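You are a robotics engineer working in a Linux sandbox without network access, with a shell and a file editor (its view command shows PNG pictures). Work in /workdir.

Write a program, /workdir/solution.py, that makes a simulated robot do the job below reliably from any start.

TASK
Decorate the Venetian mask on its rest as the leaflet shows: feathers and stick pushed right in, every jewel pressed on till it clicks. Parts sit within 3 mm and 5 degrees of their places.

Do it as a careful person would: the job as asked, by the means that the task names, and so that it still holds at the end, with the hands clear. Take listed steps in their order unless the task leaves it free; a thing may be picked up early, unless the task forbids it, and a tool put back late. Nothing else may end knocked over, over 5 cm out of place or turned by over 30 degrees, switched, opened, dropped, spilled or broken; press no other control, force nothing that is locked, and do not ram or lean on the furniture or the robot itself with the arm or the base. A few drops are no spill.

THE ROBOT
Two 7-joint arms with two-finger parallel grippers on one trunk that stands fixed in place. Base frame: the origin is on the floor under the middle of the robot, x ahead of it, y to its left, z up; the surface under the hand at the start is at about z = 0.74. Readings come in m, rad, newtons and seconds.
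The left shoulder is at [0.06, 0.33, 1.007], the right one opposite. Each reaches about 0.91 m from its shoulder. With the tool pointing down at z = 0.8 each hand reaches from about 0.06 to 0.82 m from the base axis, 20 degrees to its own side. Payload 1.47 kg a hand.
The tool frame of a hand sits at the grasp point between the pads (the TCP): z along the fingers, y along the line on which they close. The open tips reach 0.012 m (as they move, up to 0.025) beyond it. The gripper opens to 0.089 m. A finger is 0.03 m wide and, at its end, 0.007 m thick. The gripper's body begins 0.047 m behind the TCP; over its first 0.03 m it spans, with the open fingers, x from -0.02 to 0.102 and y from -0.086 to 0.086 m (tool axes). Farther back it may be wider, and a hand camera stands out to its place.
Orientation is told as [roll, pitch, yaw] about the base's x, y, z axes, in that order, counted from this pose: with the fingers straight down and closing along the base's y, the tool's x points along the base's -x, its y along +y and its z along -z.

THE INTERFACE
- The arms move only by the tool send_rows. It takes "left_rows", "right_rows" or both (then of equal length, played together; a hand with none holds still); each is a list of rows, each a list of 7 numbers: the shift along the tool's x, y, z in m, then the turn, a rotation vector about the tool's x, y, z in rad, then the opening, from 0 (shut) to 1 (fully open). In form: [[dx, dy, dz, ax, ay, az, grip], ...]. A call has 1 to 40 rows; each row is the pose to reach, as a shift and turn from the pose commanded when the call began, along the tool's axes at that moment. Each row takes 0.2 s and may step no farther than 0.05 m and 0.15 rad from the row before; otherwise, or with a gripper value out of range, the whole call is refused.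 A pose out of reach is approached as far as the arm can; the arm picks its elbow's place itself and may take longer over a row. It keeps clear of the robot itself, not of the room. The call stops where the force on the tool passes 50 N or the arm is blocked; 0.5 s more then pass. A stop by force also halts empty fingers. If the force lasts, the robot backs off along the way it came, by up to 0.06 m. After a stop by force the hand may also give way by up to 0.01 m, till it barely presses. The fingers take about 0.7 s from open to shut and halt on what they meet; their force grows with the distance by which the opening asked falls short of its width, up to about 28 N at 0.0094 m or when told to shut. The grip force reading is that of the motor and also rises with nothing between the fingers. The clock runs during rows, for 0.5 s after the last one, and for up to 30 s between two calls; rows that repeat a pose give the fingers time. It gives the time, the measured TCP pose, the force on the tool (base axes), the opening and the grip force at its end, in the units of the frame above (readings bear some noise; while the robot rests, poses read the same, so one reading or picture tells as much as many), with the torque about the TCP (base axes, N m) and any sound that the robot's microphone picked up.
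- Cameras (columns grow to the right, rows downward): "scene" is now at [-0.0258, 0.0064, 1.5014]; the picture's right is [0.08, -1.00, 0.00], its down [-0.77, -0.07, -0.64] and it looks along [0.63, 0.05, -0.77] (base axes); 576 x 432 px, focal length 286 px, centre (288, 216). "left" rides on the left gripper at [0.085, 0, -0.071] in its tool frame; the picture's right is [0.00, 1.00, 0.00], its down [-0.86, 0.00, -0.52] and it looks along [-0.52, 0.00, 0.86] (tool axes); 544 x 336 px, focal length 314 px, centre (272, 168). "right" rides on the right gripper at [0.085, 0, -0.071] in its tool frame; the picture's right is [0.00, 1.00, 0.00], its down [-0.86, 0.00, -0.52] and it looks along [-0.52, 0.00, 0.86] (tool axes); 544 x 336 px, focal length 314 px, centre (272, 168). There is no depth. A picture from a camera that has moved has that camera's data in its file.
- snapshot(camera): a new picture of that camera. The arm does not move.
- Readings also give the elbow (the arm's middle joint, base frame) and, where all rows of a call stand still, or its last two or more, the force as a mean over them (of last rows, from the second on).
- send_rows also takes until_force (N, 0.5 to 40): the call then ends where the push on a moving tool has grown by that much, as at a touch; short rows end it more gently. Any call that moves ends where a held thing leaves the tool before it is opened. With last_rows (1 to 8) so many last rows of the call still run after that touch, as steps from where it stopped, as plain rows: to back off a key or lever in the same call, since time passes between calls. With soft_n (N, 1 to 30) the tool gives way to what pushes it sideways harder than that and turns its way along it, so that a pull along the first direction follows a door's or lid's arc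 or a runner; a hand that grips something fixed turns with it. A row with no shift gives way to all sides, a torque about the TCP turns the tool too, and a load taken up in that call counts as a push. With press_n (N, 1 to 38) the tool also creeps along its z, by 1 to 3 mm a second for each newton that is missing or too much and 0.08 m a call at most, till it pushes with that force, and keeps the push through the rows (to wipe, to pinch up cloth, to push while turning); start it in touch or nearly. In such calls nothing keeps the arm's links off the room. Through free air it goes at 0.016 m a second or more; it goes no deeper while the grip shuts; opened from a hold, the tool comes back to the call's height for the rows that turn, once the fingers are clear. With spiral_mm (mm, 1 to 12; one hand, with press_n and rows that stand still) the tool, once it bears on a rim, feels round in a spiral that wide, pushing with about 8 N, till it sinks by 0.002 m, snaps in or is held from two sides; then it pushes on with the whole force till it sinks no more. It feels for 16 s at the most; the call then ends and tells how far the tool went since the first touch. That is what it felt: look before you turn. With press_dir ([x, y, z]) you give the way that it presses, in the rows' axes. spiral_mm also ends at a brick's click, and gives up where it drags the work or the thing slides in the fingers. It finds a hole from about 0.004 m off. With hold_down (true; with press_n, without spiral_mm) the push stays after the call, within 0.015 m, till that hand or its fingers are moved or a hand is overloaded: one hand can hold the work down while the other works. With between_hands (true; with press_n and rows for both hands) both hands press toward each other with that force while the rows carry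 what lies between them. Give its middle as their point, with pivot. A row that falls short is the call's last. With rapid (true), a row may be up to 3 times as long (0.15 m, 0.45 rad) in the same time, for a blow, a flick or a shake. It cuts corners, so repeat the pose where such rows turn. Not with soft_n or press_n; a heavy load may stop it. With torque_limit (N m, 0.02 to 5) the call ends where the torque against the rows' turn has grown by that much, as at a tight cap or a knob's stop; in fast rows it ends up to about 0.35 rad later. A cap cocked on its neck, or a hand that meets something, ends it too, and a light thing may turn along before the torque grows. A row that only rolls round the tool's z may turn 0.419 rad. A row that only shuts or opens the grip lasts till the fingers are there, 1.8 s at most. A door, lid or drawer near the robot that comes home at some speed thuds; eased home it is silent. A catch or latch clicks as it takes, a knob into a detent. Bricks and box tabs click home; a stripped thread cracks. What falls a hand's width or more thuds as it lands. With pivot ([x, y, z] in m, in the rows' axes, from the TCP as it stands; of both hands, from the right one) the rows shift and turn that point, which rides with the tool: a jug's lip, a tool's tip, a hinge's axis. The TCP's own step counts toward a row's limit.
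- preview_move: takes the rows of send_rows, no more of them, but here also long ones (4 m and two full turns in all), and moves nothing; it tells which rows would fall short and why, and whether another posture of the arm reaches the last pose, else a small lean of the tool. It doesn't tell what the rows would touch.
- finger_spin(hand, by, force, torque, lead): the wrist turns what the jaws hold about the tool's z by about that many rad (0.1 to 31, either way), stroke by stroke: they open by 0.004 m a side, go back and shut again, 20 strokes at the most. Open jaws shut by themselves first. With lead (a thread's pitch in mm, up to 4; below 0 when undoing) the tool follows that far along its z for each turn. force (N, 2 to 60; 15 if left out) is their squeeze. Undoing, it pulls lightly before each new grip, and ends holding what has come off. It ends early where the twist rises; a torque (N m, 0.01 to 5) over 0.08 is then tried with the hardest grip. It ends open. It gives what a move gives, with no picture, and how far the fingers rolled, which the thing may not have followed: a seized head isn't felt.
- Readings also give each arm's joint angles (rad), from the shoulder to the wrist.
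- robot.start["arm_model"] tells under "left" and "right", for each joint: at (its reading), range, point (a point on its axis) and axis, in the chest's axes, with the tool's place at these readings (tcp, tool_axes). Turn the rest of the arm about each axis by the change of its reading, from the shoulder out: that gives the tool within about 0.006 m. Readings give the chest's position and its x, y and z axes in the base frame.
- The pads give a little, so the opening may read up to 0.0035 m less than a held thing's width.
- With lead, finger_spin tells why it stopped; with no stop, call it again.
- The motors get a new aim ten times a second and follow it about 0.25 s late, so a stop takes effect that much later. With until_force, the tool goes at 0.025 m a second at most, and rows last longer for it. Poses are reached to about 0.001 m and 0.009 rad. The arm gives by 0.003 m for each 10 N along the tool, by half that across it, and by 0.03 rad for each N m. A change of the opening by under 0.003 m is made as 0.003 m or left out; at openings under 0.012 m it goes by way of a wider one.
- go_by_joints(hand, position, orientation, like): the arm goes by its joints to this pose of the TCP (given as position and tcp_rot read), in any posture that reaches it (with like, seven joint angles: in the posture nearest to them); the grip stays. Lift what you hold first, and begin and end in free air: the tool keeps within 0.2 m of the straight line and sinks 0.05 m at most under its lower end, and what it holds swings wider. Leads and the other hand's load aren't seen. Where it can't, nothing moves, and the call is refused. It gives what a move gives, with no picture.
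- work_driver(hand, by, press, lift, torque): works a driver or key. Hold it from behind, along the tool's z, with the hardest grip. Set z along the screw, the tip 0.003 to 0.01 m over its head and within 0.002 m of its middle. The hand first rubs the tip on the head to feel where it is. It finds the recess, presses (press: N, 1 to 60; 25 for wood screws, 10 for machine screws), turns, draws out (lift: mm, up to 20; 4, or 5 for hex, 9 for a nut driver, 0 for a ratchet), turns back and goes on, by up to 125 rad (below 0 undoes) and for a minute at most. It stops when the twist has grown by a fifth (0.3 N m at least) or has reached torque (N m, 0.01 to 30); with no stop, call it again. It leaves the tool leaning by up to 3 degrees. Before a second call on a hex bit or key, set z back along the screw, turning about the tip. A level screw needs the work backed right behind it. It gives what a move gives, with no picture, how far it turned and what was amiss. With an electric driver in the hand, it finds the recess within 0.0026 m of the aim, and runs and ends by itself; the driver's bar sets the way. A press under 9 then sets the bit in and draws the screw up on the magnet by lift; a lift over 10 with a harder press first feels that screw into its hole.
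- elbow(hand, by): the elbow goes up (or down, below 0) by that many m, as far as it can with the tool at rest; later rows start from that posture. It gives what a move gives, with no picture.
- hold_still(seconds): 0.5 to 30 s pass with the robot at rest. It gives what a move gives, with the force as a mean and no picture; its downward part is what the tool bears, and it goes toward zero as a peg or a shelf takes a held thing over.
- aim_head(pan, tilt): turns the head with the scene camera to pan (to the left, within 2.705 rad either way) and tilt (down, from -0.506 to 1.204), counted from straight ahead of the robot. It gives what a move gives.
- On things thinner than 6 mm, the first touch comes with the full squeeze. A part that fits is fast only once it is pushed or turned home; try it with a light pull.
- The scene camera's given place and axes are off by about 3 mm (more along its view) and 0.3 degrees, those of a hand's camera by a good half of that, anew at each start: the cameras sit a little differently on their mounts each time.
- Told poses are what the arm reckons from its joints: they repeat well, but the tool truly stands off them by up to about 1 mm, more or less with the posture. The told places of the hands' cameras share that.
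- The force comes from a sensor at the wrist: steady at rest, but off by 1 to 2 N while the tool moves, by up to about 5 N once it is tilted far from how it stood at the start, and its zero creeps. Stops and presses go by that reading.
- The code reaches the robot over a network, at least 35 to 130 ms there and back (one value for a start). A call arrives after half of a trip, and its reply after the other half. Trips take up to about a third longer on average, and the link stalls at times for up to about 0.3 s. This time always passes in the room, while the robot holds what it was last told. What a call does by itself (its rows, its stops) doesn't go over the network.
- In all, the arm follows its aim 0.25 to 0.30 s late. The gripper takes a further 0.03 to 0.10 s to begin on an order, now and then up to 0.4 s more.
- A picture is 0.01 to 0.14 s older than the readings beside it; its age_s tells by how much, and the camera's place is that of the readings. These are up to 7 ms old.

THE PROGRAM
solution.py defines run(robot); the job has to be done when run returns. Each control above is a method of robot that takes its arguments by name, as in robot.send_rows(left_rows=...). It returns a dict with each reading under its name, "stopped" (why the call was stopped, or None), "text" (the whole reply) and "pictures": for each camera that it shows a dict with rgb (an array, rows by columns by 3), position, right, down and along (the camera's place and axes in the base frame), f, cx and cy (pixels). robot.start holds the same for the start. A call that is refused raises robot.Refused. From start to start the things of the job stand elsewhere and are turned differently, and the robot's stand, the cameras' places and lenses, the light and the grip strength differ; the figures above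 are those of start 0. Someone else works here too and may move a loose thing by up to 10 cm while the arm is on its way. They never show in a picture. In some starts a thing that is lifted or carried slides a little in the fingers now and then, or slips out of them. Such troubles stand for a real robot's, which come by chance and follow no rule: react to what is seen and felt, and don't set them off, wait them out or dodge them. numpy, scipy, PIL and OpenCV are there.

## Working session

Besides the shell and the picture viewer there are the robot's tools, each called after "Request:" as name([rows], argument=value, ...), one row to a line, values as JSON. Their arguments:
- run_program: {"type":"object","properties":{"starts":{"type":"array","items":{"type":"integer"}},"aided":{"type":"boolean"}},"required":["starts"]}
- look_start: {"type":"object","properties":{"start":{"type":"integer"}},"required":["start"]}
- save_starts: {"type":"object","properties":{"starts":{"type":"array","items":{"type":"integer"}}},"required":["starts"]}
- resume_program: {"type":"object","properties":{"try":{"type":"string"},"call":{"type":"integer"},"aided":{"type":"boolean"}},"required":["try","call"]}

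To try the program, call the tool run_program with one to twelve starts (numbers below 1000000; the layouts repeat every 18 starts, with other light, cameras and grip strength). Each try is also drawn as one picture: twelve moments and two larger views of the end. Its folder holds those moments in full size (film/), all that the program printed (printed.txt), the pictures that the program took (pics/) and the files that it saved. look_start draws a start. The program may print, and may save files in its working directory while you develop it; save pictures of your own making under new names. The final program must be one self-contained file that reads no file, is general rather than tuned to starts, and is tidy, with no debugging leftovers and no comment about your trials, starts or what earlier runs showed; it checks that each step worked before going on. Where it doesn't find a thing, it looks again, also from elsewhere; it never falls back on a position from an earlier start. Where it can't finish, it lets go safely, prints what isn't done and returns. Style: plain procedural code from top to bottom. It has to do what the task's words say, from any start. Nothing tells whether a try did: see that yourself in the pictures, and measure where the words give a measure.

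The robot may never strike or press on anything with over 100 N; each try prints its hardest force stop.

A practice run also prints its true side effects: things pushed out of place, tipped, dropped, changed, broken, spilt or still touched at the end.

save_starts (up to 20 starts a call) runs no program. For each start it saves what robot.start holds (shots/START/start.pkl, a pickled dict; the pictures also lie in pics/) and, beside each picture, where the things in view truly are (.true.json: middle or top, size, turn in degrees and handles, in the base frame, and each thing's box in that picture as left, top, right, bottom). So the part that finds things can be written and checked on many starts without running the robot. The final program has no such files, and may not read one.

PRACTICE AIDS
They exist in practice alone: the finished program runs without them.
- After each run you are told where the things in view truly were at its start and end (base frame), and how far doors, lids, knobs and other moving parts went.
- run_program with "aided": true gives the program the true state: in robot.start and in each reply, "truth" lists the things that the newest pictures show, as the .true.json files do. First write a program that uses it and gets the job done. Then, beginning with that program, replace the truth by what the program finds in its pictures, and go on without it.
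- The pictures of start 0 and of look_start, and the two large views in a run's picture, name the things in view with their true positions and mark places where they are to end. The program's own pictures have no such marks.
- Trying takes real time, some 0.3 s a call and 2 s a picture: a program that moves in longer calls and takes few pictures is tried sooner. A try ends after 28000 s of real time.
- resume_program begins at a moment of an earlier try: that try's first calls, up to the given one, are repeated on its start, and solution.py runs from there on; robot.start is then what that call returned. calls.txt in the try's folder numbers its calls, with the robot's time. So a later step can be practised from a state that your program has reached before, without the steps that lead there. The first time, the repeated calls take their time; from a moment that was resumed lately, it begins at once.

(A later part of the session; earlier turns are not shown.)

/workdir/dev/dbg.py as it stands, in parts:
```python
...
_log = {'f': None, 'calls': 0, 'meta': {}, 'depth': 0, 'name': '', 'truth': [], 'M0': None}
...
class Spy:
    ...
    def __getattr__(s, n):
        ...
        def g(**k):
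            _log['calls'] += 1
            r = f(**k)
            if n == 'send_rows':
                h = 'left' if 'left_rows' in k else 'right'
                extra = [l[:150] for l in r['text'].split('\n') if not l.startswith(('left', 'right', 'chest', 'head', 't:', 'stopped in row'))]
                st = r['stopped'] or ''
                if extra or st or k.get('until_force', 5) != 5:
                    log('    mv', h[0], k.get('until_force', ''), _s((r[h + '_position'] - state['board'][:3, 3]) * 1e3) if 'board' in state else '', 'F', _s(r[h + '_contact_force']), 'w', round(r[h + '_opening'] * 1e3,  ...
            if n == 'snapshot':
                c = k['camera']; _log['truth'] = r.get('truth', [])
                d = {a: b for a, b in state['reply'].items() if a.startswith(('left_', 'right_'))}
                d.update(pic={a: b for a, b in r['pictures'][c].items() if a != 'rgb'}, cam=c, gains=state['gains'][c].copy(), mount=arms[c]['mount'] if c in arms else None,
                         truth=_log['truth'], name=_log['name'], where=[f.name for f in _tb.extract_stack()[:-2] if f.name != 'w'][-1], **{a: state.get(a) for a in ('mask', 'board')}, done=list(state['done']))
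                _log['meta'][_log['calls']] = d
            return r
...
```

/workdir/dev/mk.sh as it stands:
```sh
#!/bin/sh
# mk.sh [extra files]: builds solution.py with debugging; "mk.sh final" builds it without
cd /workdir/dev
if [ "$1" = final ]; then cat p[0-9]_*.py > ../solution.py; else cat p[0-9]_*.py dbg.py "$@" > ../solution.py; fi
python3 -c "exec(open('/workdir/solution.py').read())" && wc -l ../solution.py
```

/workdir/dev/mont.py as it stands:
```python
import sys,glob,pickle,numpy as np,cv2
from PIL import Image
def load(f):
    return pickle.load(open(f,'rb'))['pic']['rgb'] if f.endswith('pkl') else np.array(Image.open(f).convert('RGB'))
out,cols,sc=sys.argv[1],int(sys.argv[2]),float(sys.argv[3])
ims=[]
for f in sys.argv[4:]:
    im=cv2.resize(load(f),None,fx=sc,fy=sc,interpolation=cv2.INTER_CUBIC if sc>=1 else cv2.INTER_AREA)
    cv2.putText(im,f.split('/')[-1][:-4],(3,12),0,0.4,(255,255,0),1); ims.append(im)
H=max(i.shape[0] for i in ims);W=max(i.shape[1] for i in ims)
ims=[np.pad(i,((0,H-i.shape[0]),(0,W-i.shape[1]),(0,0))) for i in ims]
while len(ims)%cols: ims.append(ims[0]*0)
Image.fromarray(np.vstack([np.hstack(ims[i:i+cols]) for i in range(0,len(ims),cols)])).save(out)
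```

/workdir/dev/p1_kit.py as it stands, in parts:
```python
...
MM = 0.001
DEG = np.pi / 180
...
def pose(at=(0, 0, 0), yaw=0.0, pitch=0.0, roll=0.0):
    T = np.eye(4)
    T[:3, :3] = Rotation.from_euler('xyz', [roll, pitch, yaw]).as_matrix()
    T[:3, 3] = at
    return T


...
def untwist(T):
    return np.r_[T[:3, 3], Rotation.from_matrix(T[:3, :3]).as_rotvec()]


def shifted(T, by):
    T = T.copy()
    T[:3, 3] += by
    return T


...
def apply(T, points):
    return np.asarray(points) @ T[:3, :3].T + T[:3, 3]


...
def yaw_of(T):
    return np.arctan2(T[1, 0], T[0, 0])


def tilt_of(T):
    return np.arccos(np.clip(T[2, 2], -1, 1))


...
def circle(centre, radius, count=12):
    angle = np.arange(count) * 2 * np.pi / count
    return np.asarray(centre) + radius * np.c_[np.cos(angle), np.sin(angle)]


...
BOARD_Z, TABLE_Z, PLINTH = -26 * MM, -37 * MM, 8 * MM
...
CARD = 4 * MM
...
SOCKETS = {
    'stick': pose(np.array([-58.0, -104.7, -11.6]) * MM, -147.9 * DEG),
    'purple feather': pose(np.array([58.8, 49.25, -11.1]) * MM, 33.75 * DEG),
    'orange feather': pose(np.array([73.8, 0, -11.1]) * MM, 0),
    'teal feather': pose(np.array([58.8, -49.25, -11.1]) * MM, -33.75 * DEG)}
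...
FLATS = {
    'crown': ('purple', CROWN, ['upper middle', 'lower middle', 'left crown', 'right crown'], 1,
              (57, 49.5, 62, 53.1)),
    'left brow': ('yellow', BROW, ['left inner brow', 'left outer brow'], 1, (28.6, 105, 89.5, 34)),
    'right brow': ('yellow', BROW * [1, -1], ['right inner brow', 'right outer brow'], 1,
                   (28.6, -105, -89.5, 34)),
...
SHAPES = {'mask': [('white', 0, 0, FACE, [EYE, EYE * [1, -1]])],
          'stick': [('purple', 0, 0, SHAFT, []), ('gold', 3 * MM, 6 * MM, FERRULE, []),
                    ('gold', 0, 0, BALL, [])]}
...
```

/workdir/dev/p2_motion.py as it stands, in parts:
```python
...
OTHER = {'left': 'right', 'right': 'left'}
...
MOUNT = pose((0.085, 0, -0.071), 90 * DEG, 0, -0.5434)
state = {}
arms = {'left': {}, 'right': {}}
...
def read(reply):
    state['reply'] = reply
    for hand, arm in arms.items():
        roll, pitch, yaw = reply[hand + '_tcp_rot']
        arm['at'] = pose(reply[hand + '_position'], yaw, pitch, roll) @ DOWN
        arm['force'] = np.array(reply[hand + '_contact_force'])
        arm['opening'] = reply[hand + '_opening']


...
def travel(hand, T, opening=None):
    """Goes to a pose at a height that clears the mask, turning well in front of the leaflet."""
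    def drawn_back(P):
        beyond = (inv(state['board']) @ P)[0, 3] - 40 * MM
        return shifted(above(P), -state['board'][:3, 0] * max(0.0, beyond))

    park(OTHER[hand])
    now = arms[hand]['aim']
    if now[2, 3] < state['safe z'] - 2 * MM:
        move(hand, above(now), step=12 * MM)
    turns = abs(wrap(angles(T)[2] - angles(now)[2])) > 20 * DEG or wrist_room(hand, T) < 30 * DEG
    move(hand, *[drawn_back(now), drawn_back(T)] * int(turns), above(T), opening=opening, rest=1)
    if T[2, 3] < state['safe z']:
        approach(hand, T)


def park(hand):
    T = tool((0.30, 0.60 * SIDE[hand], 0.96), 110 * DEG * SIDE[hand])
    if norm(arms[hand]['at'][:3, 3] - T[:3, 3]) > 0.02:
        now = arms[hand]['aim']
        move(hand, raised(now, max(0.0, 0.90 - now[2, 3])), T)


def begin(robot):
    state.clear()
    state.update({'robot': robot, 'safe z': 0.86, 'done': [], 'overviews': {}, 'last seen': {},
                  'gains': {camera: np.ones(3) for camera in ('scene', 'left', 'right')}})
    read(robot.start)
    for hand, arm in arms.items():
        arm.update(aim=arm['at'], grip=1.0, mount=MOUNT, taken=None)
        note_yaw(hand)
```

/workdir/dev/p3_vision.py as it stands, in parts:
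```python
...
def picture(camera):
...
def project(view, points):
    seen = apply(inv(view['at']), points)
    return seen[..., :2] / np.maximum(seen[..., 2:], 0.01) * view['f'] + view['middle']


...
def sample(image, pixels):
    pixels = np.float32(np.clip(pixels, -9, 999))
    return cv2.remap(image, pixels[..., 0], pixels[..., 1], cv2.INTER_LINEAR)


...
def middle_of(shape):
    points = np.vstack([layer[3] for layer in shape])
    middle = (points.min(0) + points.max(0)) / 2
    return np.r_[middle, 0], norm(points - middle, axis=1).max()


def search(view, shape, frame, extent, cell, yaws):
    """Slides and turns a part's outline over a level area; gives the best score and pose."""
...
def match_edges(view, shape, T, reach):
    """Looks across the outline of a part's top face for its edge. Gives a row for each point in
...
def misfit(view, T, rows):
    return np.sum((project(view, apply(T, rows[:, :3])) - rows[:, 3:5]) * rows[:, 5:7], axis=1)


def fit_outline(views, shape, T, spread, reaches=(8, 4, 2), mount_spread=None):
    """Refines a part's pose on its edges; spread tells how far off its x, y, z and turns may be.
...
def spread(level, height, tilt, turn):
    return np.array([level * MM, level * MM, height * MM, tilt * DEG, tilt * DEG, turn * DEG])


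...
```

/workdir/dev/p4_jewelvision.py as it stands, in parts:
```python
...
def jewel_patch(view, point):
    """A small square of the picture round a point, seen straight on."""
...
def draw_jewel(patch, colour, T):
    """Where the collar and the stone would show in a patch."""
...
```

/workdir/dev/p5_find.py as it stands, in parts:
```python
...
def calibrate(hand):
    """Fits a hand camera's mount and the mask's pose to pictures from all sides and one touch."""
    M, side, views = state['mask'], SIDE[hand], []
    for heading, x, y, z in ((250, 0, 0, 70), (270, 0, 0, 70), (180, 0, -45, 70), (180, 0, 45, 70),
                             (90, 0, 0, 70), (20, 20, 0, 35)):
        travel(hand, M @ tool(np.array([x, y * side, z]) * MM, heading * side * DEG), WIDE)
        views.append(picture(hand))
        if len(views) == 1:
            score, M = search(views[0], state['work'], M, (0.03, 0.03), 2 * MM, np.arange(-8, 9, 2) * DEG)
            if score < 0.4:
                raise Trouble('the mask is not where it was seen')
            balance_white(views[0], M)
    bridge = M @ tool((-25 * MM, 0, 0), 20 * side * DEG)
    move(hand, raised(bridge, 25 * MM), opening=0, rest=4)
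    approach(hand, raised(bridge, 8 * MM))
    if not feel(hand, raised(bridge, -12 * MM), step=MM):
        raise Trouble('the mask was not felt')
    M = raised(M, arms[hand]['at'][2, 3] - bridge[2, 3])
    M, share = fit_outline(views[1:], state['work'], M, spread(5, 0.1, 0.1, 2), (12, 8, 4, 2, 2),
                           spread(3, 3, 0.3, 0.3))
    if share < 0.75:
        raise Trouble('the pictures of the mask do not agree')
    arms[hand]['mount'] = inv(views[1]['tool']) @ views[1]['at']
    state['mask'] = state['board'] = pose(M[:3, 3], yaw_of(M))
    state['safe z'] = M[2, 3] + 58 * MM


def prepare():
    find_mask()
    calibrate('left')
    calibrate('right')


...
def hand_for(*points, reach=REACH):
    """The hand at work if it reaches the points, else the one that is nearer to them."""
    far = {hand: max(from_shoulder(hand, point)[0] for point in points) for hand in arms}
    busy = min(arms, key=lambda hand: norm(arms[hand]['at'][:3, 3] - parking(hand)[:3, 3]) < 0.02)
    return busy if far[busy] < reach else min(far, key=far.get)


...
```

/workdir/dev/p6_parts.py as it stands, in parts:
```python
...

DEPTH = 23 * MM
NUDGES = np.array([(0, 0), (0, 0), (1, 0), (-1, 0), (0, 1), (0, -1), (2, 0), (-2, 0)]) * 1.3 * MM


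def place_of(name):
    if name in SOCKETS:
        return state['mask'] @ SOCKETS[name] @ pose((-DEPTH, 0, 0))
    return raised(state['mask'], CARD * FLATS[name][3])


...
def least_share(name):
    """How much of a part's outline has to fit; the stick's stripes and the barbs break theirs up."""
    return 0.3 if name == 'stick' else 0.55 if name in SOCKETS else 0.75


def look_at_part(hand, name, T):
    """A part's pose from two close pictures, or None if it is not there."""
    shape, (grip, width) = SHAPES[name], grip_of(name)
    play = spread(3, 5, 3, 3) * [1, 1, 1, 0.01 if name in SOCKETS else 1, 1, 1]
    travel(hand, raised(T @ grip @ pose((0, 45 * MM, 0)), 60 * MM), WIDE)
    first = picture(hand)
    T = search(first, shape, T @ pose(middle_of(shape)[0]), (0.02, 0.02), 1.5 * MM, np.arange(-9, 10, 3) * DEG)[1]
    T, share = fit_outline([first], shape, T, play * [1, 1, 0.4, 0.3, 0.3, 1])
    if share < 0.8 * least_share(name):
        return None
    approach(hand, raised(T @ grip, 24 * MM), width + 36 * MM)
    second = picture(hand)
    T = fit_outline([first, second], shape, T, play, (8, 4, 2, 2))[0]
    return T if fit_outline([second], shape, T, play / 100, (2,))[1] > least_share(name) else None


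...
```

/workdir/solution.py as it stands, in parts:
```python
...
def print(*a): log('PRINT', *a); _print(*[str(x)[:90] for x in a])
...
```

```bash
cd /workdir/dev; cat ../runs/017_start0/log.txt | cut -c1-220; python3 - <<'E'
s=open('p5_find.py').read()
s=s.replace("""    busy = min(arms, key=lambda hand: norm(arms[hand]['at'][:3, 3] - parking(hand)[:3, 3]) < 0.02)
    return busy if far[busy] < reach else min(far, key=far.get)""","""    return state['hand'] if far[state['hand']] < reach else min(far, key=far.get)""")
open('p5_find.py','w').write(s)
s=open('p2_motion.py').read()
s=s.replace("""    park(OTHER[hand])
    now = arms[hand]['aim']
    if now""","""    park(OTHER[hand])
    state['hand'], now = hand, arms[hand]['aim']
    if now""")
open('p2_motion.py','w').write(s)
E
cat > lint.py <<'E'
import sys,builtins,symtable,ast
src=open('/workdir/solution.py').read(); g={}; exec(src,g); used=set()
def walk(t):
    for s in t.get_symbols():
        if s.is_global() and s.is_referenced():
            used.add(s.get_name())
            if s.get_name() not in g and not hasattr(builtins,s.get_name()): print('undefined',s.get_name(),'in',t.get_name())
    for c in t.get_children(): walk(c)
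walk(symtable.symtable(src,'s','exec'))
u=[n for n in g if n not in used and n not in('run','__builtins__','__doc__') and n[0]!='_']
if u: print('unused',u)
print(len(src.split('\n')),'lines')
E
sed -i 's|^python3 -c.*|python3 lint.py|' mk.sh; ./mk.sh
```

```text
[0] STEP finding the mask t 0.0 cpu 0
[4]   search work 0.90 (482.3 132.0 777.0 0.0 0.0 0.0)
[4]   fit work 1 0.70 (481.5 130.7 777.0 0.0 -0.0 0.4)
[6]   search work 0.78 (-5.7 -4.0 -0.0 -0.0 0.0 -0.0)
[20]     mv l 2.5 (-30.5 -4.1 26.1) F (0.0 -0.1 0.2) w 0.0 stopped in row 10 (left hand): the force on the tool changed by as much as was asked; the commanded pose now lies on the row's line, as far 
[20]   fit work 5 0.96 (-4.0 -0.8 1.8 0.0 -0.1 -0.5)
[20]   CAL left (477.5 129.9 778.8 0.0 0.0 -0.1) (1.0 -1.2 0.1 0.2 -0.1 0.2)
[23]   search work 0.81 (0.3 -0.0 0.0 0.0 0.0 0.0)
[36]     mv r 2.5 (-24.5 0.3 22.7) F (0.0 0.3 0.1) w 0.0 stopped in row 13 (right hand): the force on the tool changed by as much as was asked; the commanded pose now lies on the row's line, as far
[36]   fit work 5 0.96 (0.1 0.0 -1.6 -0.0 0.1 0.0)
[36]   CAL right (477.6 129.9 777.2 0.0 0.0 -0.1) (0.6 -1.2 1.6 0.0 -0.0 0.1)
[36] STEP stick t 70.7 cpu 1
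undefined name in top
undefined top in top
undefined colour in top
undefined edge in top
undefined pegs in top
undefined peg in top
unused ['PLINTH', 'QUILL', 'VANE']
1298 lines
```

Request:
run_program(starts=[0], aided=true)

```text
start 0: the program ran to its end; ended at 605 s after 383 calls; force stops 0; side effects: none; picture: runs/018_start0/film.png
truly, at the start (base frame, m): lilac crown middle [0.563, 0.46, 0.761], turned -90.0 degrees; pink petal middle [0.566, 0.328, 0.761], turned -90.0 degrees; left yellow brow middle [0.444, 0.465, 0.761], turned -90.0 degrees; left pink frill middle [0.466, 0.335, 0.761], turned -90.0 degrees; right yellow brow middle [0.428, -0.205, 0.761], turned -90.0 degrees; right pink frill middle [0.426, -0.075, 0.761], turned -90.0 degrees; purple feather middle [0.606, -0.148, 0.765], turned -180.0 degrees; orange feather middle [0.552, -0.205, 0.765], turned -180.0 degrees; teal feather middle [0.498, -0.148, 0.765], turned -180.0 degrees; gold stick middle [0.333, -0.181, 0.765], turned -180.0 degrees; red jewel middle [0.363, 0.192, 0.758], turned -90.0 degrees; card mask middle [0.477, 0.13, 0.774], turned -90.0 degrees; mask work board middle [0.458, 0.13, 0.758], turned -90.0 degrees; mask leaflet middle [0.784, 0.237, 0.873], turned -93.0 degrees
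truly, at the end (base frame, m): lilac crown middle [0.56, 0.461, 0.761], turned -92.0 degrees; pink petal middle [0.566, 0.328, 0.761], turned -90.0 degrees; left yellow brow middle [0.444, 0.465, 0.761], turned -90.0 degrees; left pink frill middle [0.466, 0.335, 0.761], turned -90.0 degrees; right yellow brow middle [0.428, -0.205, 0.761], turned -90.0 degrees; right pink frill middle [0.426, -0.075, 0.761], turned -90.0 degrees; purple feather middle [0.578, 0.211, 0.764], turned -54.0 degrees; orange feather middle [0.603, 0.131, 0.764], turned -90.0 degrees; teal feather middle [0.578, 0.052, 0.764], turned -125.0 degrees; gold stick middle [0.369, -0.004, 0.762], turned 122.0 degrees; red jewel middle [0.363, 0.192, 0.758], turned -90.0 degrees; red tape gun middle [0.487, -0.636, 0.769], turned 10.0 degrees; brown carton left bottom flap middle [0.408, -0.81, 0.748], turned to 0.0 degrees (shut 90.0, open 0.0); brown carton front bottom flap middle [0.404, -0.845, 0.742], turned to 0.0 degrees (shut 90.0, open 0.0); brown carton left wall middle [0.493, -0.81, 0.748], turned to 2.0 degrees (shut 90.0, open 0.0); brown carton middle [0.493, -0.845, 0.742], turned -90.0 degrees
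truly, parts that move: brown carton left bottom flap turns from 90 (shut) to 0 (open) degrees: 0 at the start, 0 to 0 on the way, 0 at the end; brown carton front bottom flap turns from 90 (shut) to 0 (open) degrees: 0 at the start, 0 to 0 on the way, 0 at the end; brown carton left wall turns from 90 (shut) to 0 (open) degrees: 2 at the start, 2 to 2 on the way, 2 at the end
crown: it does not go over its pegs
crown: it does not go over its pegs
crown: it does not go over its pegs
crown: it does not go over its pegs
crown: it does not go over its pegs
```

```bash
cd /workdir/dev; sed -i "s/st\[:17\] if 'push on' in st or 'grown' in st else/'T' if 'as much as was asked' in st else/" dbg.py; sed -n '/STEP stick/,$p' ../runs/018_start0/log.txt | sed 's/stopped in row.*as much as was asked.*/T/' | cut -c1-150 | head -105
```

```text
[36] STEP stick t 70.0 cpu 1
[39]   search stick 0.36 (-146.3 -234.8 -13.0 0.0 0.0 -90.2)
[39]   fit stick 1 0.40 (-145.9 -235.0 -12.2 -0.1 -0.0 -89.8)
[41]   search stick 0.45 (-145.9 -235.0 -12.1 0.0 0.0 -89.8)
[41]   fit stick 1 0.53 (-144.5 -235.0 -12.4 0.0 -0.5 -90.4)
[43]   fit stick 2 0.53 (-145.3 -235.5 -15.0 -0.0 -1.3 -90.1)
[43]   fit stick 1 0.55 (-145.3 -235.5 -15.0 -0.0 -1.3 -90.1)
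[45]     mv r 2.5 (-144.1 -285.9 4.7) F (0.1 0.4 0.0) w 18.5 
[46]   take right (-145.1 -285.5 4.7 -0.1 -1.4 -90.3) off (0.3 -0.4 0.3) w 8.5 8.5 28.0
[50]   fit stick 1 0.88 (-61.7 -106.0 3.5 -0.1 0.0 -147.7)
[50]   fit work 1 0.82 (-0.9 0.3 -0.0 0.0 0.0 -0.0)
[50]   SIGHT stick (0.6 -0.1 0.0 0.0 0.1 0.0)
[50]       truth gold stick (-124.4 -145.8 5.0) 122.0 1
[50]       truth card mask (-0.4 0.2 -3.0) -90.0 0
[52]     mv r 3 (-100.3 -130.8 6.7) F (-0.3 0.0 -0.2) w 8.5 T
[54]   fit stick 1 0.88 (-62.1 -106.6 3.3 -0.1 0.1 -147.8)
[54]   fit work 1 0.83 (-0.2 0.8 -0.0 0.0 -0.0 0.1)
[54]   SIGHT stick (0.6 -0.1 0.0 0.0 0.1 0.0)
[54]       truth gold stick (-125.4 -145.8 5.0) 122.0 1
[54]       truth card mask (-0.4 1.2 -3.0) -89.0 0
[56]     mv r 3 (-100.0 -131.3 6.5) F (-0.3 0.0 -0.2) w 8.5 T
[58]   fit stick 1 0.90 (-61.2 -106.0 3.6 -0.1 0.1 -147.8)
[58]   fit work 1 0.80 (-0.1 0.9 -0.0 0.0 -0.0 0.2)
[58]   SIGHT stick (0.6 -0.1 0.0 0.0 0.1 0.0)
[58]       truth gold stick (-124.4 -145.8 5.0) 122.0 1
[58]       truth card mask (-0.4 1.2 -3.0) -89.0 0
[60]     mv r 3 (-99.9 -131.2 7.7) F (-0.3 0.0 -0.3) w 8.5 T
[62]   fit stick 1 0.88 (-61.1 -106.4 3.8 -0.1 -0.0 -147.8)
[62]   fit work 1 0.80 (-0.4 0.6 -0.0 0.0 -0.0 0.2)
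[62]   SIGHT stick (0.6 -0.1 -0.1 0.0 0.0 0.0)
[62]       truth gold stick (-124.4 -145.8 5.0) 122.0 1
[62]       truth card mask (-0.4 1.2 -3.0) -89.0 0
[64]     mv r 3 (-81.3 -119.8 5.2) F (-0.8 -0.1 -0.6) w 8.5 T
[68]   fit stick 1 0.38 (-37.5 -92.1 -8.6 -0.1 2.2 -147.8)
[68]   fit work 1 0.96 (-0.5 0.3 -0.0 0.0 -0.0 0.5)
[68]   CHECK stick (-0.9 -0.5 -0.0 -0.1 2.2 -0.4)
[68]       truth gold stick (-103.4 -132.8 -15.0) 122.0 3
[68] STEP purple feather t 129.3 cpu 2
[68]   search purple feather 0.20 (-82.9 -264.8 -13.0 0.0 0.0 -45.2)
[68]   fit purple feather 1 0.37 (-82.6 -267.4 -13.4 0.0 -0.0 -44.9)
[70]   search purple feather 0.80 (129.6 -207.4 -13.0 0.0 0.0 -90.2)
[70]   fit purple feather 1 0.95 (128.3 -206.9 -9.3 -0.0 -0.0 -90.0)
[72]   search purple feather 0.80 (129.8 -203.9 -9.3 0.0 0.0 -90.0)
[72]   fit purple feather 1 0.92 (128.8 -203.8 -9.1 -0.0 -0.2 -90.0)
[74]   fit purple feather 2 0.93 (127.7 -206.5 -12.6 -0.0 -0.7 -90.0)
[74]   fit purple feather 1 0.95 (127.7 -206.5 -12.6 -0.0 -0.7 -90.0)
[76]     mv r 2.5 (129.1 -241.0 12.9) F (0.1 0.8 -0.1) w 18.5 
[77]   take right (128.3 -241.5 12.9 0.0 -16.0 -90.0) off (0.5 0.3 0.4) w 8.0 8.1 28.3
[81]   fit purple feather 1 0.81 (59.7 51.1 2.2 0.1 -7.5 34.3)
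[81]   fit work 1 0.86 (0.7 0.1 -0.0 0.0 -0.0 0.6)
[81]   SIGHT purple feather (-0.7 0.0 -1.0 0.0 -0.3 -0.0)
[81]       truth purple feather (118.6 93.2 12.0) -56.0 6
[81]       truth card mask (0.6 1.2 -3.0) -89.0 0
[83]     mv r 3 (69.4 56.6 14.1) F (0.2 0.5 -0.4) w 8.1 T
[87]   fit purple feather 1 0.79 (39.1 35.4 -8.9 0.1 1.7 34.6)
[87]   fit work 1 0.95 (0.2 -0.8 -0.0 0.0 -0.0 0.1)
[87]   CHECK purple feather (-0.8 0.9 -0.0 0.1 1.7 0.7)
[87]       truth purple feather (99.6 78.2 -13.0) -55.0 2
[87] STEP orange feather t 167.4 cpu 2
[87]   search orange feather 0.42 (74.4 -264.7 -13.0 0.0 0.0 -90.2)
[87]   fit orange feather 1 0.83 (74.9 -262.8 -8.9 0.0 -0.1 -90.0)
[89]   search orange feather 0.69 (76.4 -259.8 -8.8 0.0 0.0 -90.0)
[89]   fit orange feather 1 0.82 (75.0 -259.9 -9.0 0.0 -0.4 -90.0)
[91]   fit orange feather 2 0.84 (73.7 -263.9 -12.7 0.0 -0.6 -90.0)
[91]   fit orange feather 1 0.86 (73.7 -263.9 -12.7 0.0 -0.6 -90.0)
[93]     mv r 2.5 (74.9 -299.1 12.0) F (0.0 0.8 -0.4) w 18.1 
[94]   take right (73.9 -299.3 12.3 0.1 -15.5 -90.0) off (0.2 -0.0 -0.1) w 8.0 8.1 27.9
[98]   fit orange feather 1 0.83 (76.6 -0.3 3.1 0.1 -7.0 0.2)
[98]   fit work 1 0.88 (0.0 -1.1 -0.0 -0.0 -0.0 0.1)
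[98]   SIGHT orange feather (-0.4 0.0 0.1 -0.0 0.2 -0.0)
[98]       truth orange feather (147.6 1.2 12.0) -90.0 6
[98]       truth card mask (-0.4 0.2 -3.0) -90.0 0
[100]     mv r 3 (88.4 -1.1 13.1) F (-0.1 0.5 -0.5) w 8.1 T
[101]     mv r 6 (86.5 -1.6 13.2) F (1.6 -0.1 -0.6) w 8.1 T
[105]   fit orange feather 1 0.83 (49.7 -1.3 -9.1 0.1 1.6 0.2)
[105]   fit work 1 0.97 (-0.3 -1.2 0.0 -0.0 -0.0 0.0)
[105]   CHECK orange feather (-0.8 -0.1 -0.0 0.1 1.6 0.1)
[105]       truth orange feather (123.6 0.2 -13.0) -90.0 2
[105] STEP teal feather t 203.8 cpu 2
[105]   search teal feather 0.79 (19.6 -207.0 -13.0 0.0 0.0 -90.2)
[105]   fit teal feather 1 0.97 (21.9 -206.5 -8.9 -0.1 -0.1 -90.2)
[107]   search teal feather 0.75 (21.9 -203.5 -8.8 0.0 0.0 -90.2)
[107]   fit teal feather 1 0.84 (21.1 -203.3 -9.0 -0.0 -0.0 -90.1)
[109]   fit teal feather 2 0.89 (20.0 -205.7 -12.3 -0.0 -0.6 -90.0)
[109]   fit teal feather 1 0.95 (20.0 -205.7 -12.3 -0.0 -0.6 -90.0)
[111]     mv r 2.5 (20.7 -241.0 13.2) F (0.2 0.7 -0.2) w 18.5 
[112]   take right (19.9 -241.1 13.3 -0.1 -15.4 -89.7) off (-0.1 -0.1 0.6) w 8.0 8.1 27.4
[116]   fit teal feather 1 0.84 (61.1 -51.8 2.9 -0.1 -7.4 -33.5)
[116]   fit work 1 0.89 (-0.5 -1.1 0.0 -0.0 -0.0 0.0)
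[116]   SIGHT teal feather (-0.5 -0.0 -0.7 -0.0 -0.2 0.0)
[116]       truth teal feather (121.6 -90.8 12.0) -123.0 6
[116]       truth card mask (-0.4 0.2 -3.0) -90.0 0
[118]     mv r 3 (69.5 -56.7 14.2) F (0.6 0.1 -0.3) w 8.1 T
[122]   fit teal feather 1 0.81 (38.4 -36.6 -8.8 -0.1 1.8 -33.3)
[122]   fit work 1 0.95 (-0.6 -0.4 0.0 -0.0 -0.0 0.1)
[122]   CHECK teal feather (-0.7 0.3 -0.0 -0.1 1.8 0.4)
[122]       truth teal feather (100.6 -76.8 -13.0) -123.0 2
[122] STEP crown t 236.6 cpu 3
[122]   search crown 0.09 (-45.4 -96.6 -13.0 0.0 0.0 159.8)
[122]   fit crown 1 0.16 (-44.9 -96.5 -12.9 -0.1 -0.0 160.6)
[122]   search crown 0.10 (-272.4 -92.4 -13.0 0.0 0.0 -105.2)
[122]   fit crown 1 0.00 (-272.4 -92.4 -13.0 0.0 0.0 -105.2)
[125]   search crown 0.93 (46.2 330.9 -13.0 0.0 0.0 -0.2)
[125]   fit crown 1 0.89 (44.5 330.0 -11.5 0.1 -0.2 -0.3)
[127]   search crown 0.77 (44.5 330.0 -11.3 0.0 0.0 -0.3)
```

```bash
cd /workdir/dev; sed -n '/^\[127\]/,$p' ../runs/018_start0/log.txt | sed 's/stopped in row.*as much as was asked.*/T/' | grep -v "card mask" | cut -c1-150 | head -32; grep -m3 -h "as much as" ../runs/018_start0/calls.txt | cut -c1-600; sed -n 17,21p ../runs/018_start0/calls.txt | cut -c1-300; cd ../runs/018_start0/pics; python3 /workdir/dev/mont.py /workdir/pics/m1.png 3 1 070_*.png 125_*.png 129_*.png 136_*.png 140_*.png 122*.png
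```

```text
[127]   search crown 0.77 (44.5 330.0 -11.3 0.0 0.0 -0.3)
[127]   fit crown 1 0.97 (44.1 330.2 -11.4 -0.0 -0.0 -0.3)
[129]   fit crown 2 0.92 (44.5 330.4 -12.1 -0.0 -0.4 -0.4)
[129]   fit crown 1 0.91 (44.5 330.4 -12.1 -0.0 -0.4 -0.4)
[131]     mv l 2.5 (100.4 379.6 3.4) F (0.0 -0.1 0.2) w 63.6 
[132]   take left (101.7 379.2 3.5 -0.3 -0.1 61.3) off (0.0 -0.4 0.1) w 53.1 54.4 16.9
[136]   fit crown 1 0.88 (-0.3 -0.7 24.2 0.0 0.3 0.5)
[136]   fit work 1 0.75 (-1.3 1.6 0.0 0.0 -0.0 -0.3)
[136]   SIGHT crown (0.0 -0.2 0.7 -0.1 0.3 0.2)
[136]       truth lilac crown (41.6 0.2 20.0) -89.0 1
[138]     mv l 2 (55.5 50.9 34.8) F (0.2 -0.3 -0.1) w 54.4 T
[140]   fit crown 1 0.86 (-0.5 1.8 24.3 -0.2 -0.0 -0.0)
[140]   fit work 1 0.75 (-1.2 1.7 0.0 0.0 0.0 -0.4)
[140]   SIGHT crown (0.0 -0.0 0.2 -0.1 0.2 0.0)
[140]       truth lilac crown (41.6 2.2 20.0) -90.0 0
[142]     mv l 2 (56.8 50.0 24.4) F (0.1 -0.3 0.3) w 54.4 T
[144]   fit crown 1 0.88 (-1.3 2.4 24.7 -0.5 0.3 -0.5)
[144]   fit work 1 0.76 (-1.5 2.0 0.0 0.0 0.0 -0.3)
[144]   SIGHT crown (-0.0 0.1 0.5 -0.3 0.2 -0.0)
[144]       truth lilac crown (40.6 2.2 20.0) -90.0 1
[146]     mv l 2 (56.9 50.7 33.6) F (0.2 0.0 -0.3) w 54.4 T
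[148]   fit crown 1 0.89 (-0.5 2.4 24.6 -0.2 0.0 -0.6)
[148]   fit work 1 0.75 (-1.1 2.4 0.0 0.0 0.0 -0.2)
[148]   SIGHT crown (-0.0 -0.0 0.5 -0.3 0.3 -0.0)
[148]       truth lilac crown (41.6 2.2 20.0) -90.0 0
[150]     mv l 2 (55.1 50.7 34.7) F (0.0 0.0 0.0) w 54.4 T
[152]   fit crown 1 0.86 (-2.4 2.9 24.5 -0.4 0.2 -0.1)
[152]   fit work 1 0.75 (-1.2 2.3 0.0 0.0 0.0 -0.2)
[152]   SIGHT crown (-0.0 0.0 0.3 -0.1 0.2 -0.0)
[152]       truth lilac crown (39.6 3.2 20.0) -90.0 0
[154]     mv l 2 (56.0 52.7 35.1) F (0.1 0.0 0.1) w 54.4 T
[156]   fit crown 1 0.88 (-1.4 3.9 24.4 0.1 0.3 -0.1)
17 32.1 s snapshot
18 34.0 s send_rows
19 35.6 s send_rows
20 38.0 s send_rows
21 42.6 s send_rowsTraceback (most recent call last):
  File "/workdir/dev/mont.py", line 8, in <module>
    im=cv2.resize(load(f),None,fx=sc,fy=sc,interpolation=cv2.INTER_CUBIC if sc>=1 else cv2.INTER_AREA)
                  ~~~~^^^
  File "/workdir/dev/mont.py", line 4, in load
    return pickle.load(open(f,'rb'))['pic']['rgb'] if f.endswith('pkl') else np.array(Image.open(f).convert('RGB'))
                                                                                      ~~~~~~~~~~^^^
    fp = builtins.open(filename, "rb")
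FileNotFoundError: [Errno 2] No such file or directory: '125_*.png'
```

View /workdir/pics/m1.png

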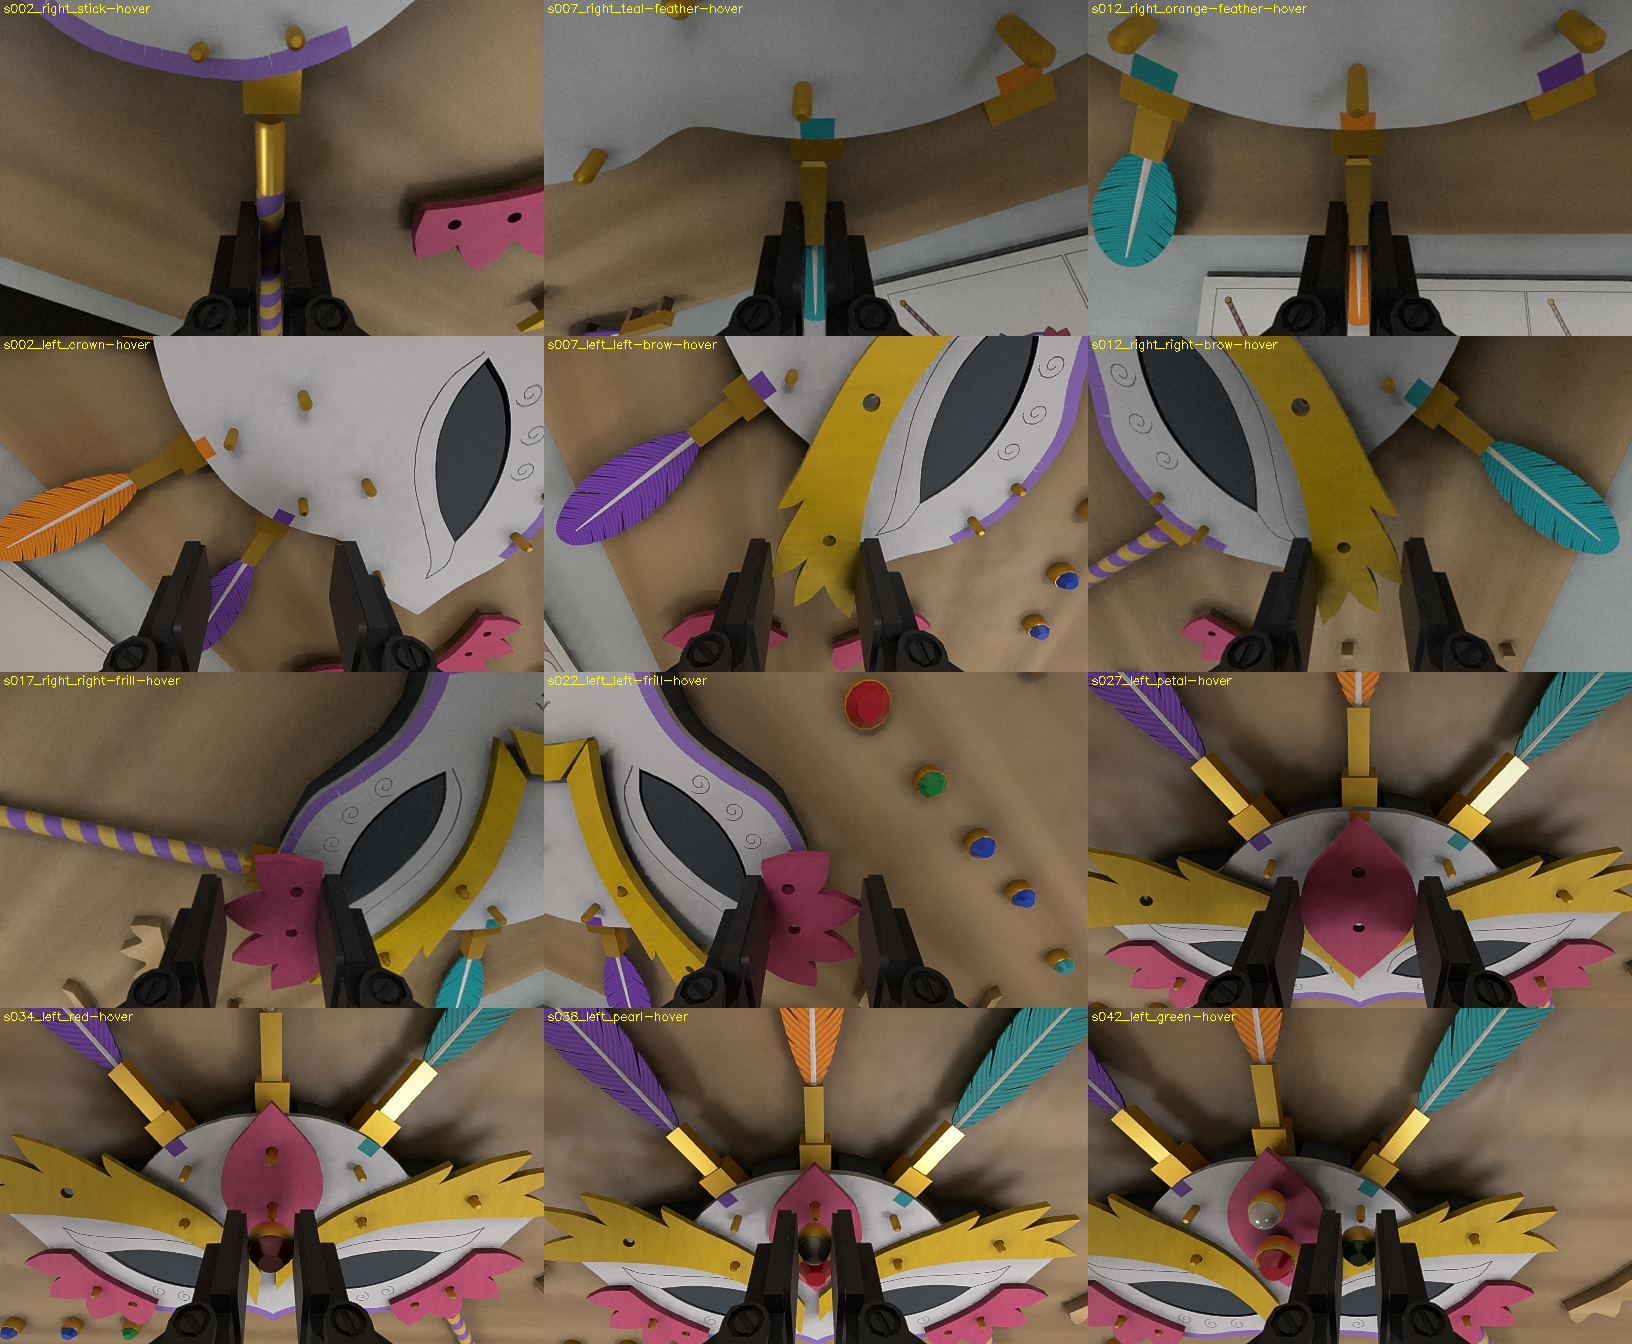

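```bash
cd /workdir/runs; ls 018_start0/pics/*.png | wc -l; ls 018_start0/pics/*.png | sed 's/.*\///; s/_.*//' | tr '\n' ' '; echo; for d in 007_*; do echo $d $(grep -h "^\[[0-9]*\] 0\.\|^0\.[78]" $d/log.txt | cut -c1-50); done; grep -rh -m1 -o "the commanded pose now.*" 00[2-6]*/*.txt | head -1 | cut -c1-400; cat 013_start0/log.txt 014_start0/log.txt 015_start0/log.txt | grep -v truth | cut -c1-130 | tail -32
```

```text
97
000 000 000 005 008 010 013 015 018 022 030 032 035 037 040 042 051 053 056 065 070 075 079 087 090 092 095 103 110 113 115 123 131 134 136 144 151 155 157 159 167 171 176 180 184 188 193 197 209 211 213 216 223 227 232 236 240 244 248 253 265 267 269 271 279 283 287 291 295 299 304 308 320 322 324 326 333 338 342 346 350 354 358 362 374 376 379 381 388 392 396 400 405 409 413 417 429 
007_start24 [0] 0.8013 [0.5 0.2 0.7] [0] 0.8013 [-0.3 -0.2 0.6]
007_start31 [0] 0.8013 [ 0.1 -0.2 0.3] [0] 0.8017 [-0.7 0. 2.2]
007_start32 [0] 0.8012 [-0.1 0. 0. ] [0] 0.8007 [-0.4 0.5 1.6]
007_start4 [0] 0.801 [-0.2 0.1 0.4] [0] 0.8009 [0. 0.5 0.6]
007_start5 [0] 0.8013 [-0.4 -0.3 0.4] [0] 0.801 [0.2 0. 0.7]
007_start7 [0] 0.8015 [ 0.1 -0.2 0.6] [0] 0.8014 [0.2 0.1 0.8]
the commanded pose now lies on the row's line, as far along as the tool got
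[25]     left {'until_force': 2} [0.5517, 0.5121, 0.7901] [0.0, 0.3, 0.4] 0.0 stopped in row 11 []
[25] P 31 50 -2.1
[27]     left {'until_force': 2} [0.5474, 0.5042, 0.7899] [0.0, 0.1, 0.4] 0.0 stopped in row 10 []
[27] P 26 42 -2.3
[29]     left {'until_force': 2} [0.5411, 0.4937, 0.79] [0.0, 0.0, 0.3] 0.0 stopped in row 11 []
[29] P 20 32 -2.2
[31]     left {'until_force': 2} [0.5314, 0.4811, 0.7902] [0.0, 0.2, 0.4] 0.0 stopped in row 12 []
[31] P 10 19 -2.0
[33]     left {'until_force': 2} [0.5215, 0.4723, 0.7904] [0.0, 0.0, 0.7] 0.0 stopped in row 11 []
[33] P 0 10 -1.8
[35]     left {'until_force': 2} [0.5101, 0.4615, 0.7907] [0.0, 0.0, 0.0] 0.0 stopped in row 10 []
[35] P -11 0 -1.5
[37]     left {'until_force': 2} [0.599, 0.4751, 0.7895] [0.2, 0.1, 0.5] 0.0 stopped in row 11 []
[37] P 78 13 -2.7
[39]     left {'until_force': 2} [0.6071, 0.4716, 0.7895] [0.3, -0.1, 0.4] 0.0 stopped in row 12 []
[39] P 86 9 -2.7
[41]     left {'until_force': 2} [0.6175, 0.4615, 0.7897] [0.2, 0.0, 0.4] 0.0 stopped in row 12 []
[41] P 96 0 -2.5
[43]     left {'until_force': 2} [0.5933, 0.476, 0.7897] [0.3, 0.1, 0.6] 0.0 stopped in row 11 []
[43] P 72 14 -2.5
[45]     left {'until_force': 2} [0.5964, 0.4303, 0.7899] [-0.1, 0.1, 0.9] 0.0 stopped in row 12 []
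[45] P 75 -32 -2.3
[47]     left {'until_force': 2} [0.5864, 0.4354, 0.7899] [0.1, 0.1, 0.0] 0.0 stopped in row 11 []
[47] P 65 -27 -2.3
[49]     left {'until_force': 2} [0.5778, 0.4162, 0.7899] [0.3, 0.2, 0.2] 0.0 stopped in row 11 []
[49] P 57 -46 -2.3
[51]     left {'until_force': 2} [0.565, 0.3987, 0.7902] [0.4, 0.1, 0.0] 0.0 stopped in row 12 []
[51] P 44 -63 -2.0
[53]     left {'until_force': 2} [0.5521, 0.4118, 0.7904] [0.2, 0.1, 0.3] 0.0 stopped in row 11 []
[53] P 31 -50 -1.8
[55]     left {'until_force': 2} [0.5989, 0.4491, 0.7898] [0.1, 0.2, 0.5] 0.0 stopped in row 11 []
[55] P 78 -13 -2.4
```

```bash
cd /workdir/dev; cat > ed.py <<'E'
import glob
def ed(*pairs):
    for a,b in zip(pairs[::2],pairs[1::2]):
        fs=[f for f in sorted(glob.glob('/workdir/dev/p[0-9]_*.py'))+['/workdir/dev/dbg.py'] if a in open(f).read()]
        if len(fs)!=1 or open(fs[0]).read().count(a)!=1: print('!!! NO UNIQUE MATCH',fs,a[:70]); continue
        s=open(fs[0]).read(); open(fs[0],'w').write(s.replace(a,b))
def fn(src):
    """replaces whole top-level functions by name; unknown ones go in front of the next known one"""
    import re
    pend=''
    for part in re.split(r'\n\n\n(?=def )',src.strip('\n')):
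        name=re.match(r'def (\w+)',part).group(1)
        for f in sorted(glob.glob('/workdir/dev/p[0-9]_*.py')):
            s=open(f).read(); m=re.search(r'^def %s\(.*?(?=\n\n\n|\n*\Z)'%name,s,re.S|re.M)
            if m: open(f,'w').write(s[:m.start()]+pend+part+s[m.end():]); pend=''; break
        else: pend+=part+'\n\n\n'
    if pend: print('!!! NOT PLACED',pend[:60])
def rm(*names):
    import re
    for name in names:
        for f in sorted(glob.glob('/workdir/dev/p[0-9]_*.py')):
            s=open(f).read(); open(f,'w').write(re.sub(r'^def %s\(.*?(\n\n\n|\Z)'%name,'',s,flags=re.S|re.M).rstrip('\n')+'\n')
E
python3 - <<'E'
from ed import *
ed("arm['at'] = pose(reply[hand + '_position'], yaw","arm['at'] = pose(reply[hand + '_position'] + arm['offset'], yaw",
"""    read(robot.start)
    for hand, arm in arms.items():
        arm.update(aim=arm['at'], grip=1.0, mount=MOUNT, taken=None)
""","""    for arm in arms.values():
        arm.update(offset=np.zeros(3), grip=1.0, mount=MOUNT, taken=None)
    read(robot.start)
    for hand, arm in arms.items():
        arm['aim'] = arm['at']
""",
"""    calibrate('left')
    calibrate('right')
""","""    by_left = calibrate('left')
    gap = (calibrate('right') - by_left)[:3, 3]
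    left = arms['left']
    left.update(offset=left['offset'] + gap, at=shifted(left['at'], gap), aim=shifted(left['aim'], gap))
""",
"""    state['safe z'] = M[2, 3] + 58 * MM
""","""    state['safe z'] = M[2, 3] + 58 * MM
    return M
""",
"def prepare():\n","def prepare():\n    \"\"\"Finds the mask, and makes both hands agree on where it is.\"\"\"\n",
"return state['mask'] @ SOCKETS[name] @ pose((-DEPTH, 0, 0))","return state['mask'] @ SOCKETS[name] @ SAG @ pose((-DEPTH, 0, 0))",
"DEPTH = 23 * MM\n","DEPTH = 23 * MM\nSAG = pose((0, 0, -0.6 * MM), pitch=2 * DEG)\nROD_LEVELS = np.array([-12 * MM, BOARD_Z + 4 * MM, TABLE_Z + 4 * MM])\n",
"""    return T if fit_outline([second], shape, T, play / 100, (2,))[1] > least_share(name) else None
""","""    gaps = state['board'][2, 3] + ROD_LEVELS - apply(T, middle_of(shape)[0])[2]
    if name in SOCKETS and min(abs(gaps)) < 4 * MM and tilt_of(T) < 3.5 * DEG:
        T = pose((*T[:2, 3], state['board'][2, 3] + ROD_LEVELS[np.argmin(abs(gaps))]), yaw_of(T))
    T, share = fit_outline([second], shape, T, spread(1, 0.01, 0.01, 1), (4, 2))
    return T if share > least_share(name) else None
""",
"_log['meta'][_log['calls']] = d","_log['meta'][_log['calls']] = d; cv2.imwrite(f\"v{_log['calls']:03d}.png\", np.uint8(r['pictures'][c]['rgb'])[..., ::-1])")
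E
sed -i 's/if s.get_name() not in g and/if t.get_name()!="top" and s.get_name() not in g and/; s/if n not in used and/if src.count(n)<2 and/' lint.py
cat > off.py <<'E'
# offline harness: loads the solution's parts and replays saved pictures: load(run dir); V(call number)
import glob, pickle, time, os, sys
from PIL import Image
for _f in sorted(glob.glob('/workdir/dev/p[0-9]_*.py')): exec(compile(open(_f).read(), _f, 'exec'))
np.set_printoptions(precision=2, suppress=True, linewidth=170)
class Fake:
    def snapshot(s, camera): return {'pictures': {camera: s.d['pic']}}
META = {}
def load(D):
    D = glob.glob(f'/workdir/runs/{D}')[0] if D[0] != '/' else D
    META.clear(); META.update({k: v for k, v in pickle.load(open(D + '/meta.pk', 'rb')).items() if isinstance(k, int)})
    r = Fake(); r.D = D; r.start = META[min(META)]; begin(r); return META
def V(n):
    d = META[n]; r = state['robot']; d['pic']['rgb'] = cv2.imread(f'{r.D}/v{n:03d}.png')[..., ::-1]; r.d = d
    for h in arms: arms[h]['offset'] = d['offsets'][h]
    read(d); state['gains'][d['cam']] = d['gains']; state.update({k: d[k] for k in ('mask', 'board', 'done')})
    state['work'] = SHAPES['mask'] + [(FLATS[f][0], FLATS[f][3] * CARD, CARD, FLATS[f][1], []) for f in d['done'] if f in FLATS]
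    if d['cam'] != 'scene': arms[d['cam']]['mount'] = d['mount']
    v = picture(d['cam']); v['d'] = d; return v
def save(a, n='a'):
    Image.fromarray(np.clip(a, 0, 255).astype(np.uint8)).save(f'/workdir/pics/{n}.png')
for _f in glob.glob('/workdir/pics/a.png'): os.remove(_f)
def sheet(ims, cols, n='a'):
    H = max(i.shape[0] for i in ims); W = max(i.shape[1] for i in ims)
    ims = [np.pad(i, ((0, H - i.shape[0]), (0, W - i.shape[1]), (0, 0))) for i in ims]
    while len(ims) % cols: ims.append(ims[0] * 0)
    save(np.vstack([np.hstack(ims[i:i + cols]) for i in range(0, len(ims), cols)]), n)
def draw(v, shape, T, sc=1, im=None):
    if im is None: im = cv2.resize(np.clip(v['rgb'] * (.6 + .4 * v['clear'][..., None]) + 40 * (1 - v['clear'][..., None]), 0, 255).astype(np.uint8), None, fx=sc, fy=sc, interpolation=cv2.INTER_CUBIC)
    r = match_edges(v, shape, T, 2); e = misfit(v, T, r)
    for p, ee, s in zip(project(v, apply(T, r[:, :3])), e, r[:, 7]):
        cv2.circle(im, tuple(np.int32(np.round((p + .5) * sc - .5))), 1 if sc > 1 else 0, (0, 255, 0) if abs(ee) < 1.2 and s > .3 else (255, 0, 0), -1)
    return im
def jdraw(vs, c, T, gain=1.3):
    o = []
    for v in vs:
        p = jewel_patch(v, T[:3, 3]); im = cv2.resize(np.clip(sample(v['rgb'], p['pixels']) * gain, 0, 255).astype(np.uint8), None, fx=2.5, fy=2.5, interpolation=cv2.INTER_CUBIC)
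        for sh in draw_jewel(p, c, T):
            cv2.drawContours(im, cv2.findContours(np.uint8(cv2.resize(np.float32(sh), None, fx=2.5, fy=2.5) > .5), cv2.RETR_LIST, 1)[0], -1, (255, 0, 255), 1)
        o.append(im)
    return np.hstack(o)
def six(T): u = untwist(T); return np.r_[u[:3] * 1e3, u[3:] / DEG]
TRUE = {0:(.477,.13),1:(.427,-.07),2:(.527,-.02),3:(.527,-.07),4:(.477,.08),5:(.577,.03),6:(.527,.03),7:(.577,.03),8:(.527,.03),9:(.477,.08),10:(.577,-.07),11:(.527,-.07),12:(.527,-.02),13:(.477,.08),14:(.477,.08),15:(.477,-.02),16:(.427,-.07),17:(.527,.03)}
E
python3 -c "
from ed import *
ed(\"done=list(state['done']))\",\"done=list(state['done']), offsets={h: arms[h]['offset'] for h in arms})\")"
cat > pv.sh <<'E'
#!/bin/sh
# pv.sh rundir cols scale call...  -> pics/m1.png
rm -f /workdir/pics/m1.png; cd /workdir/runs/$1 || exit; c=$2; s=$3; shift 3
python3 /workdir/dev/mont.py /workdir/pics/m1.png $c $s $(printf 'v%03d.png ' "$@")
E
chmod +x pv.sh; ./mk.sh
```

```text
unused ['PLINTH']
1310 lines
```

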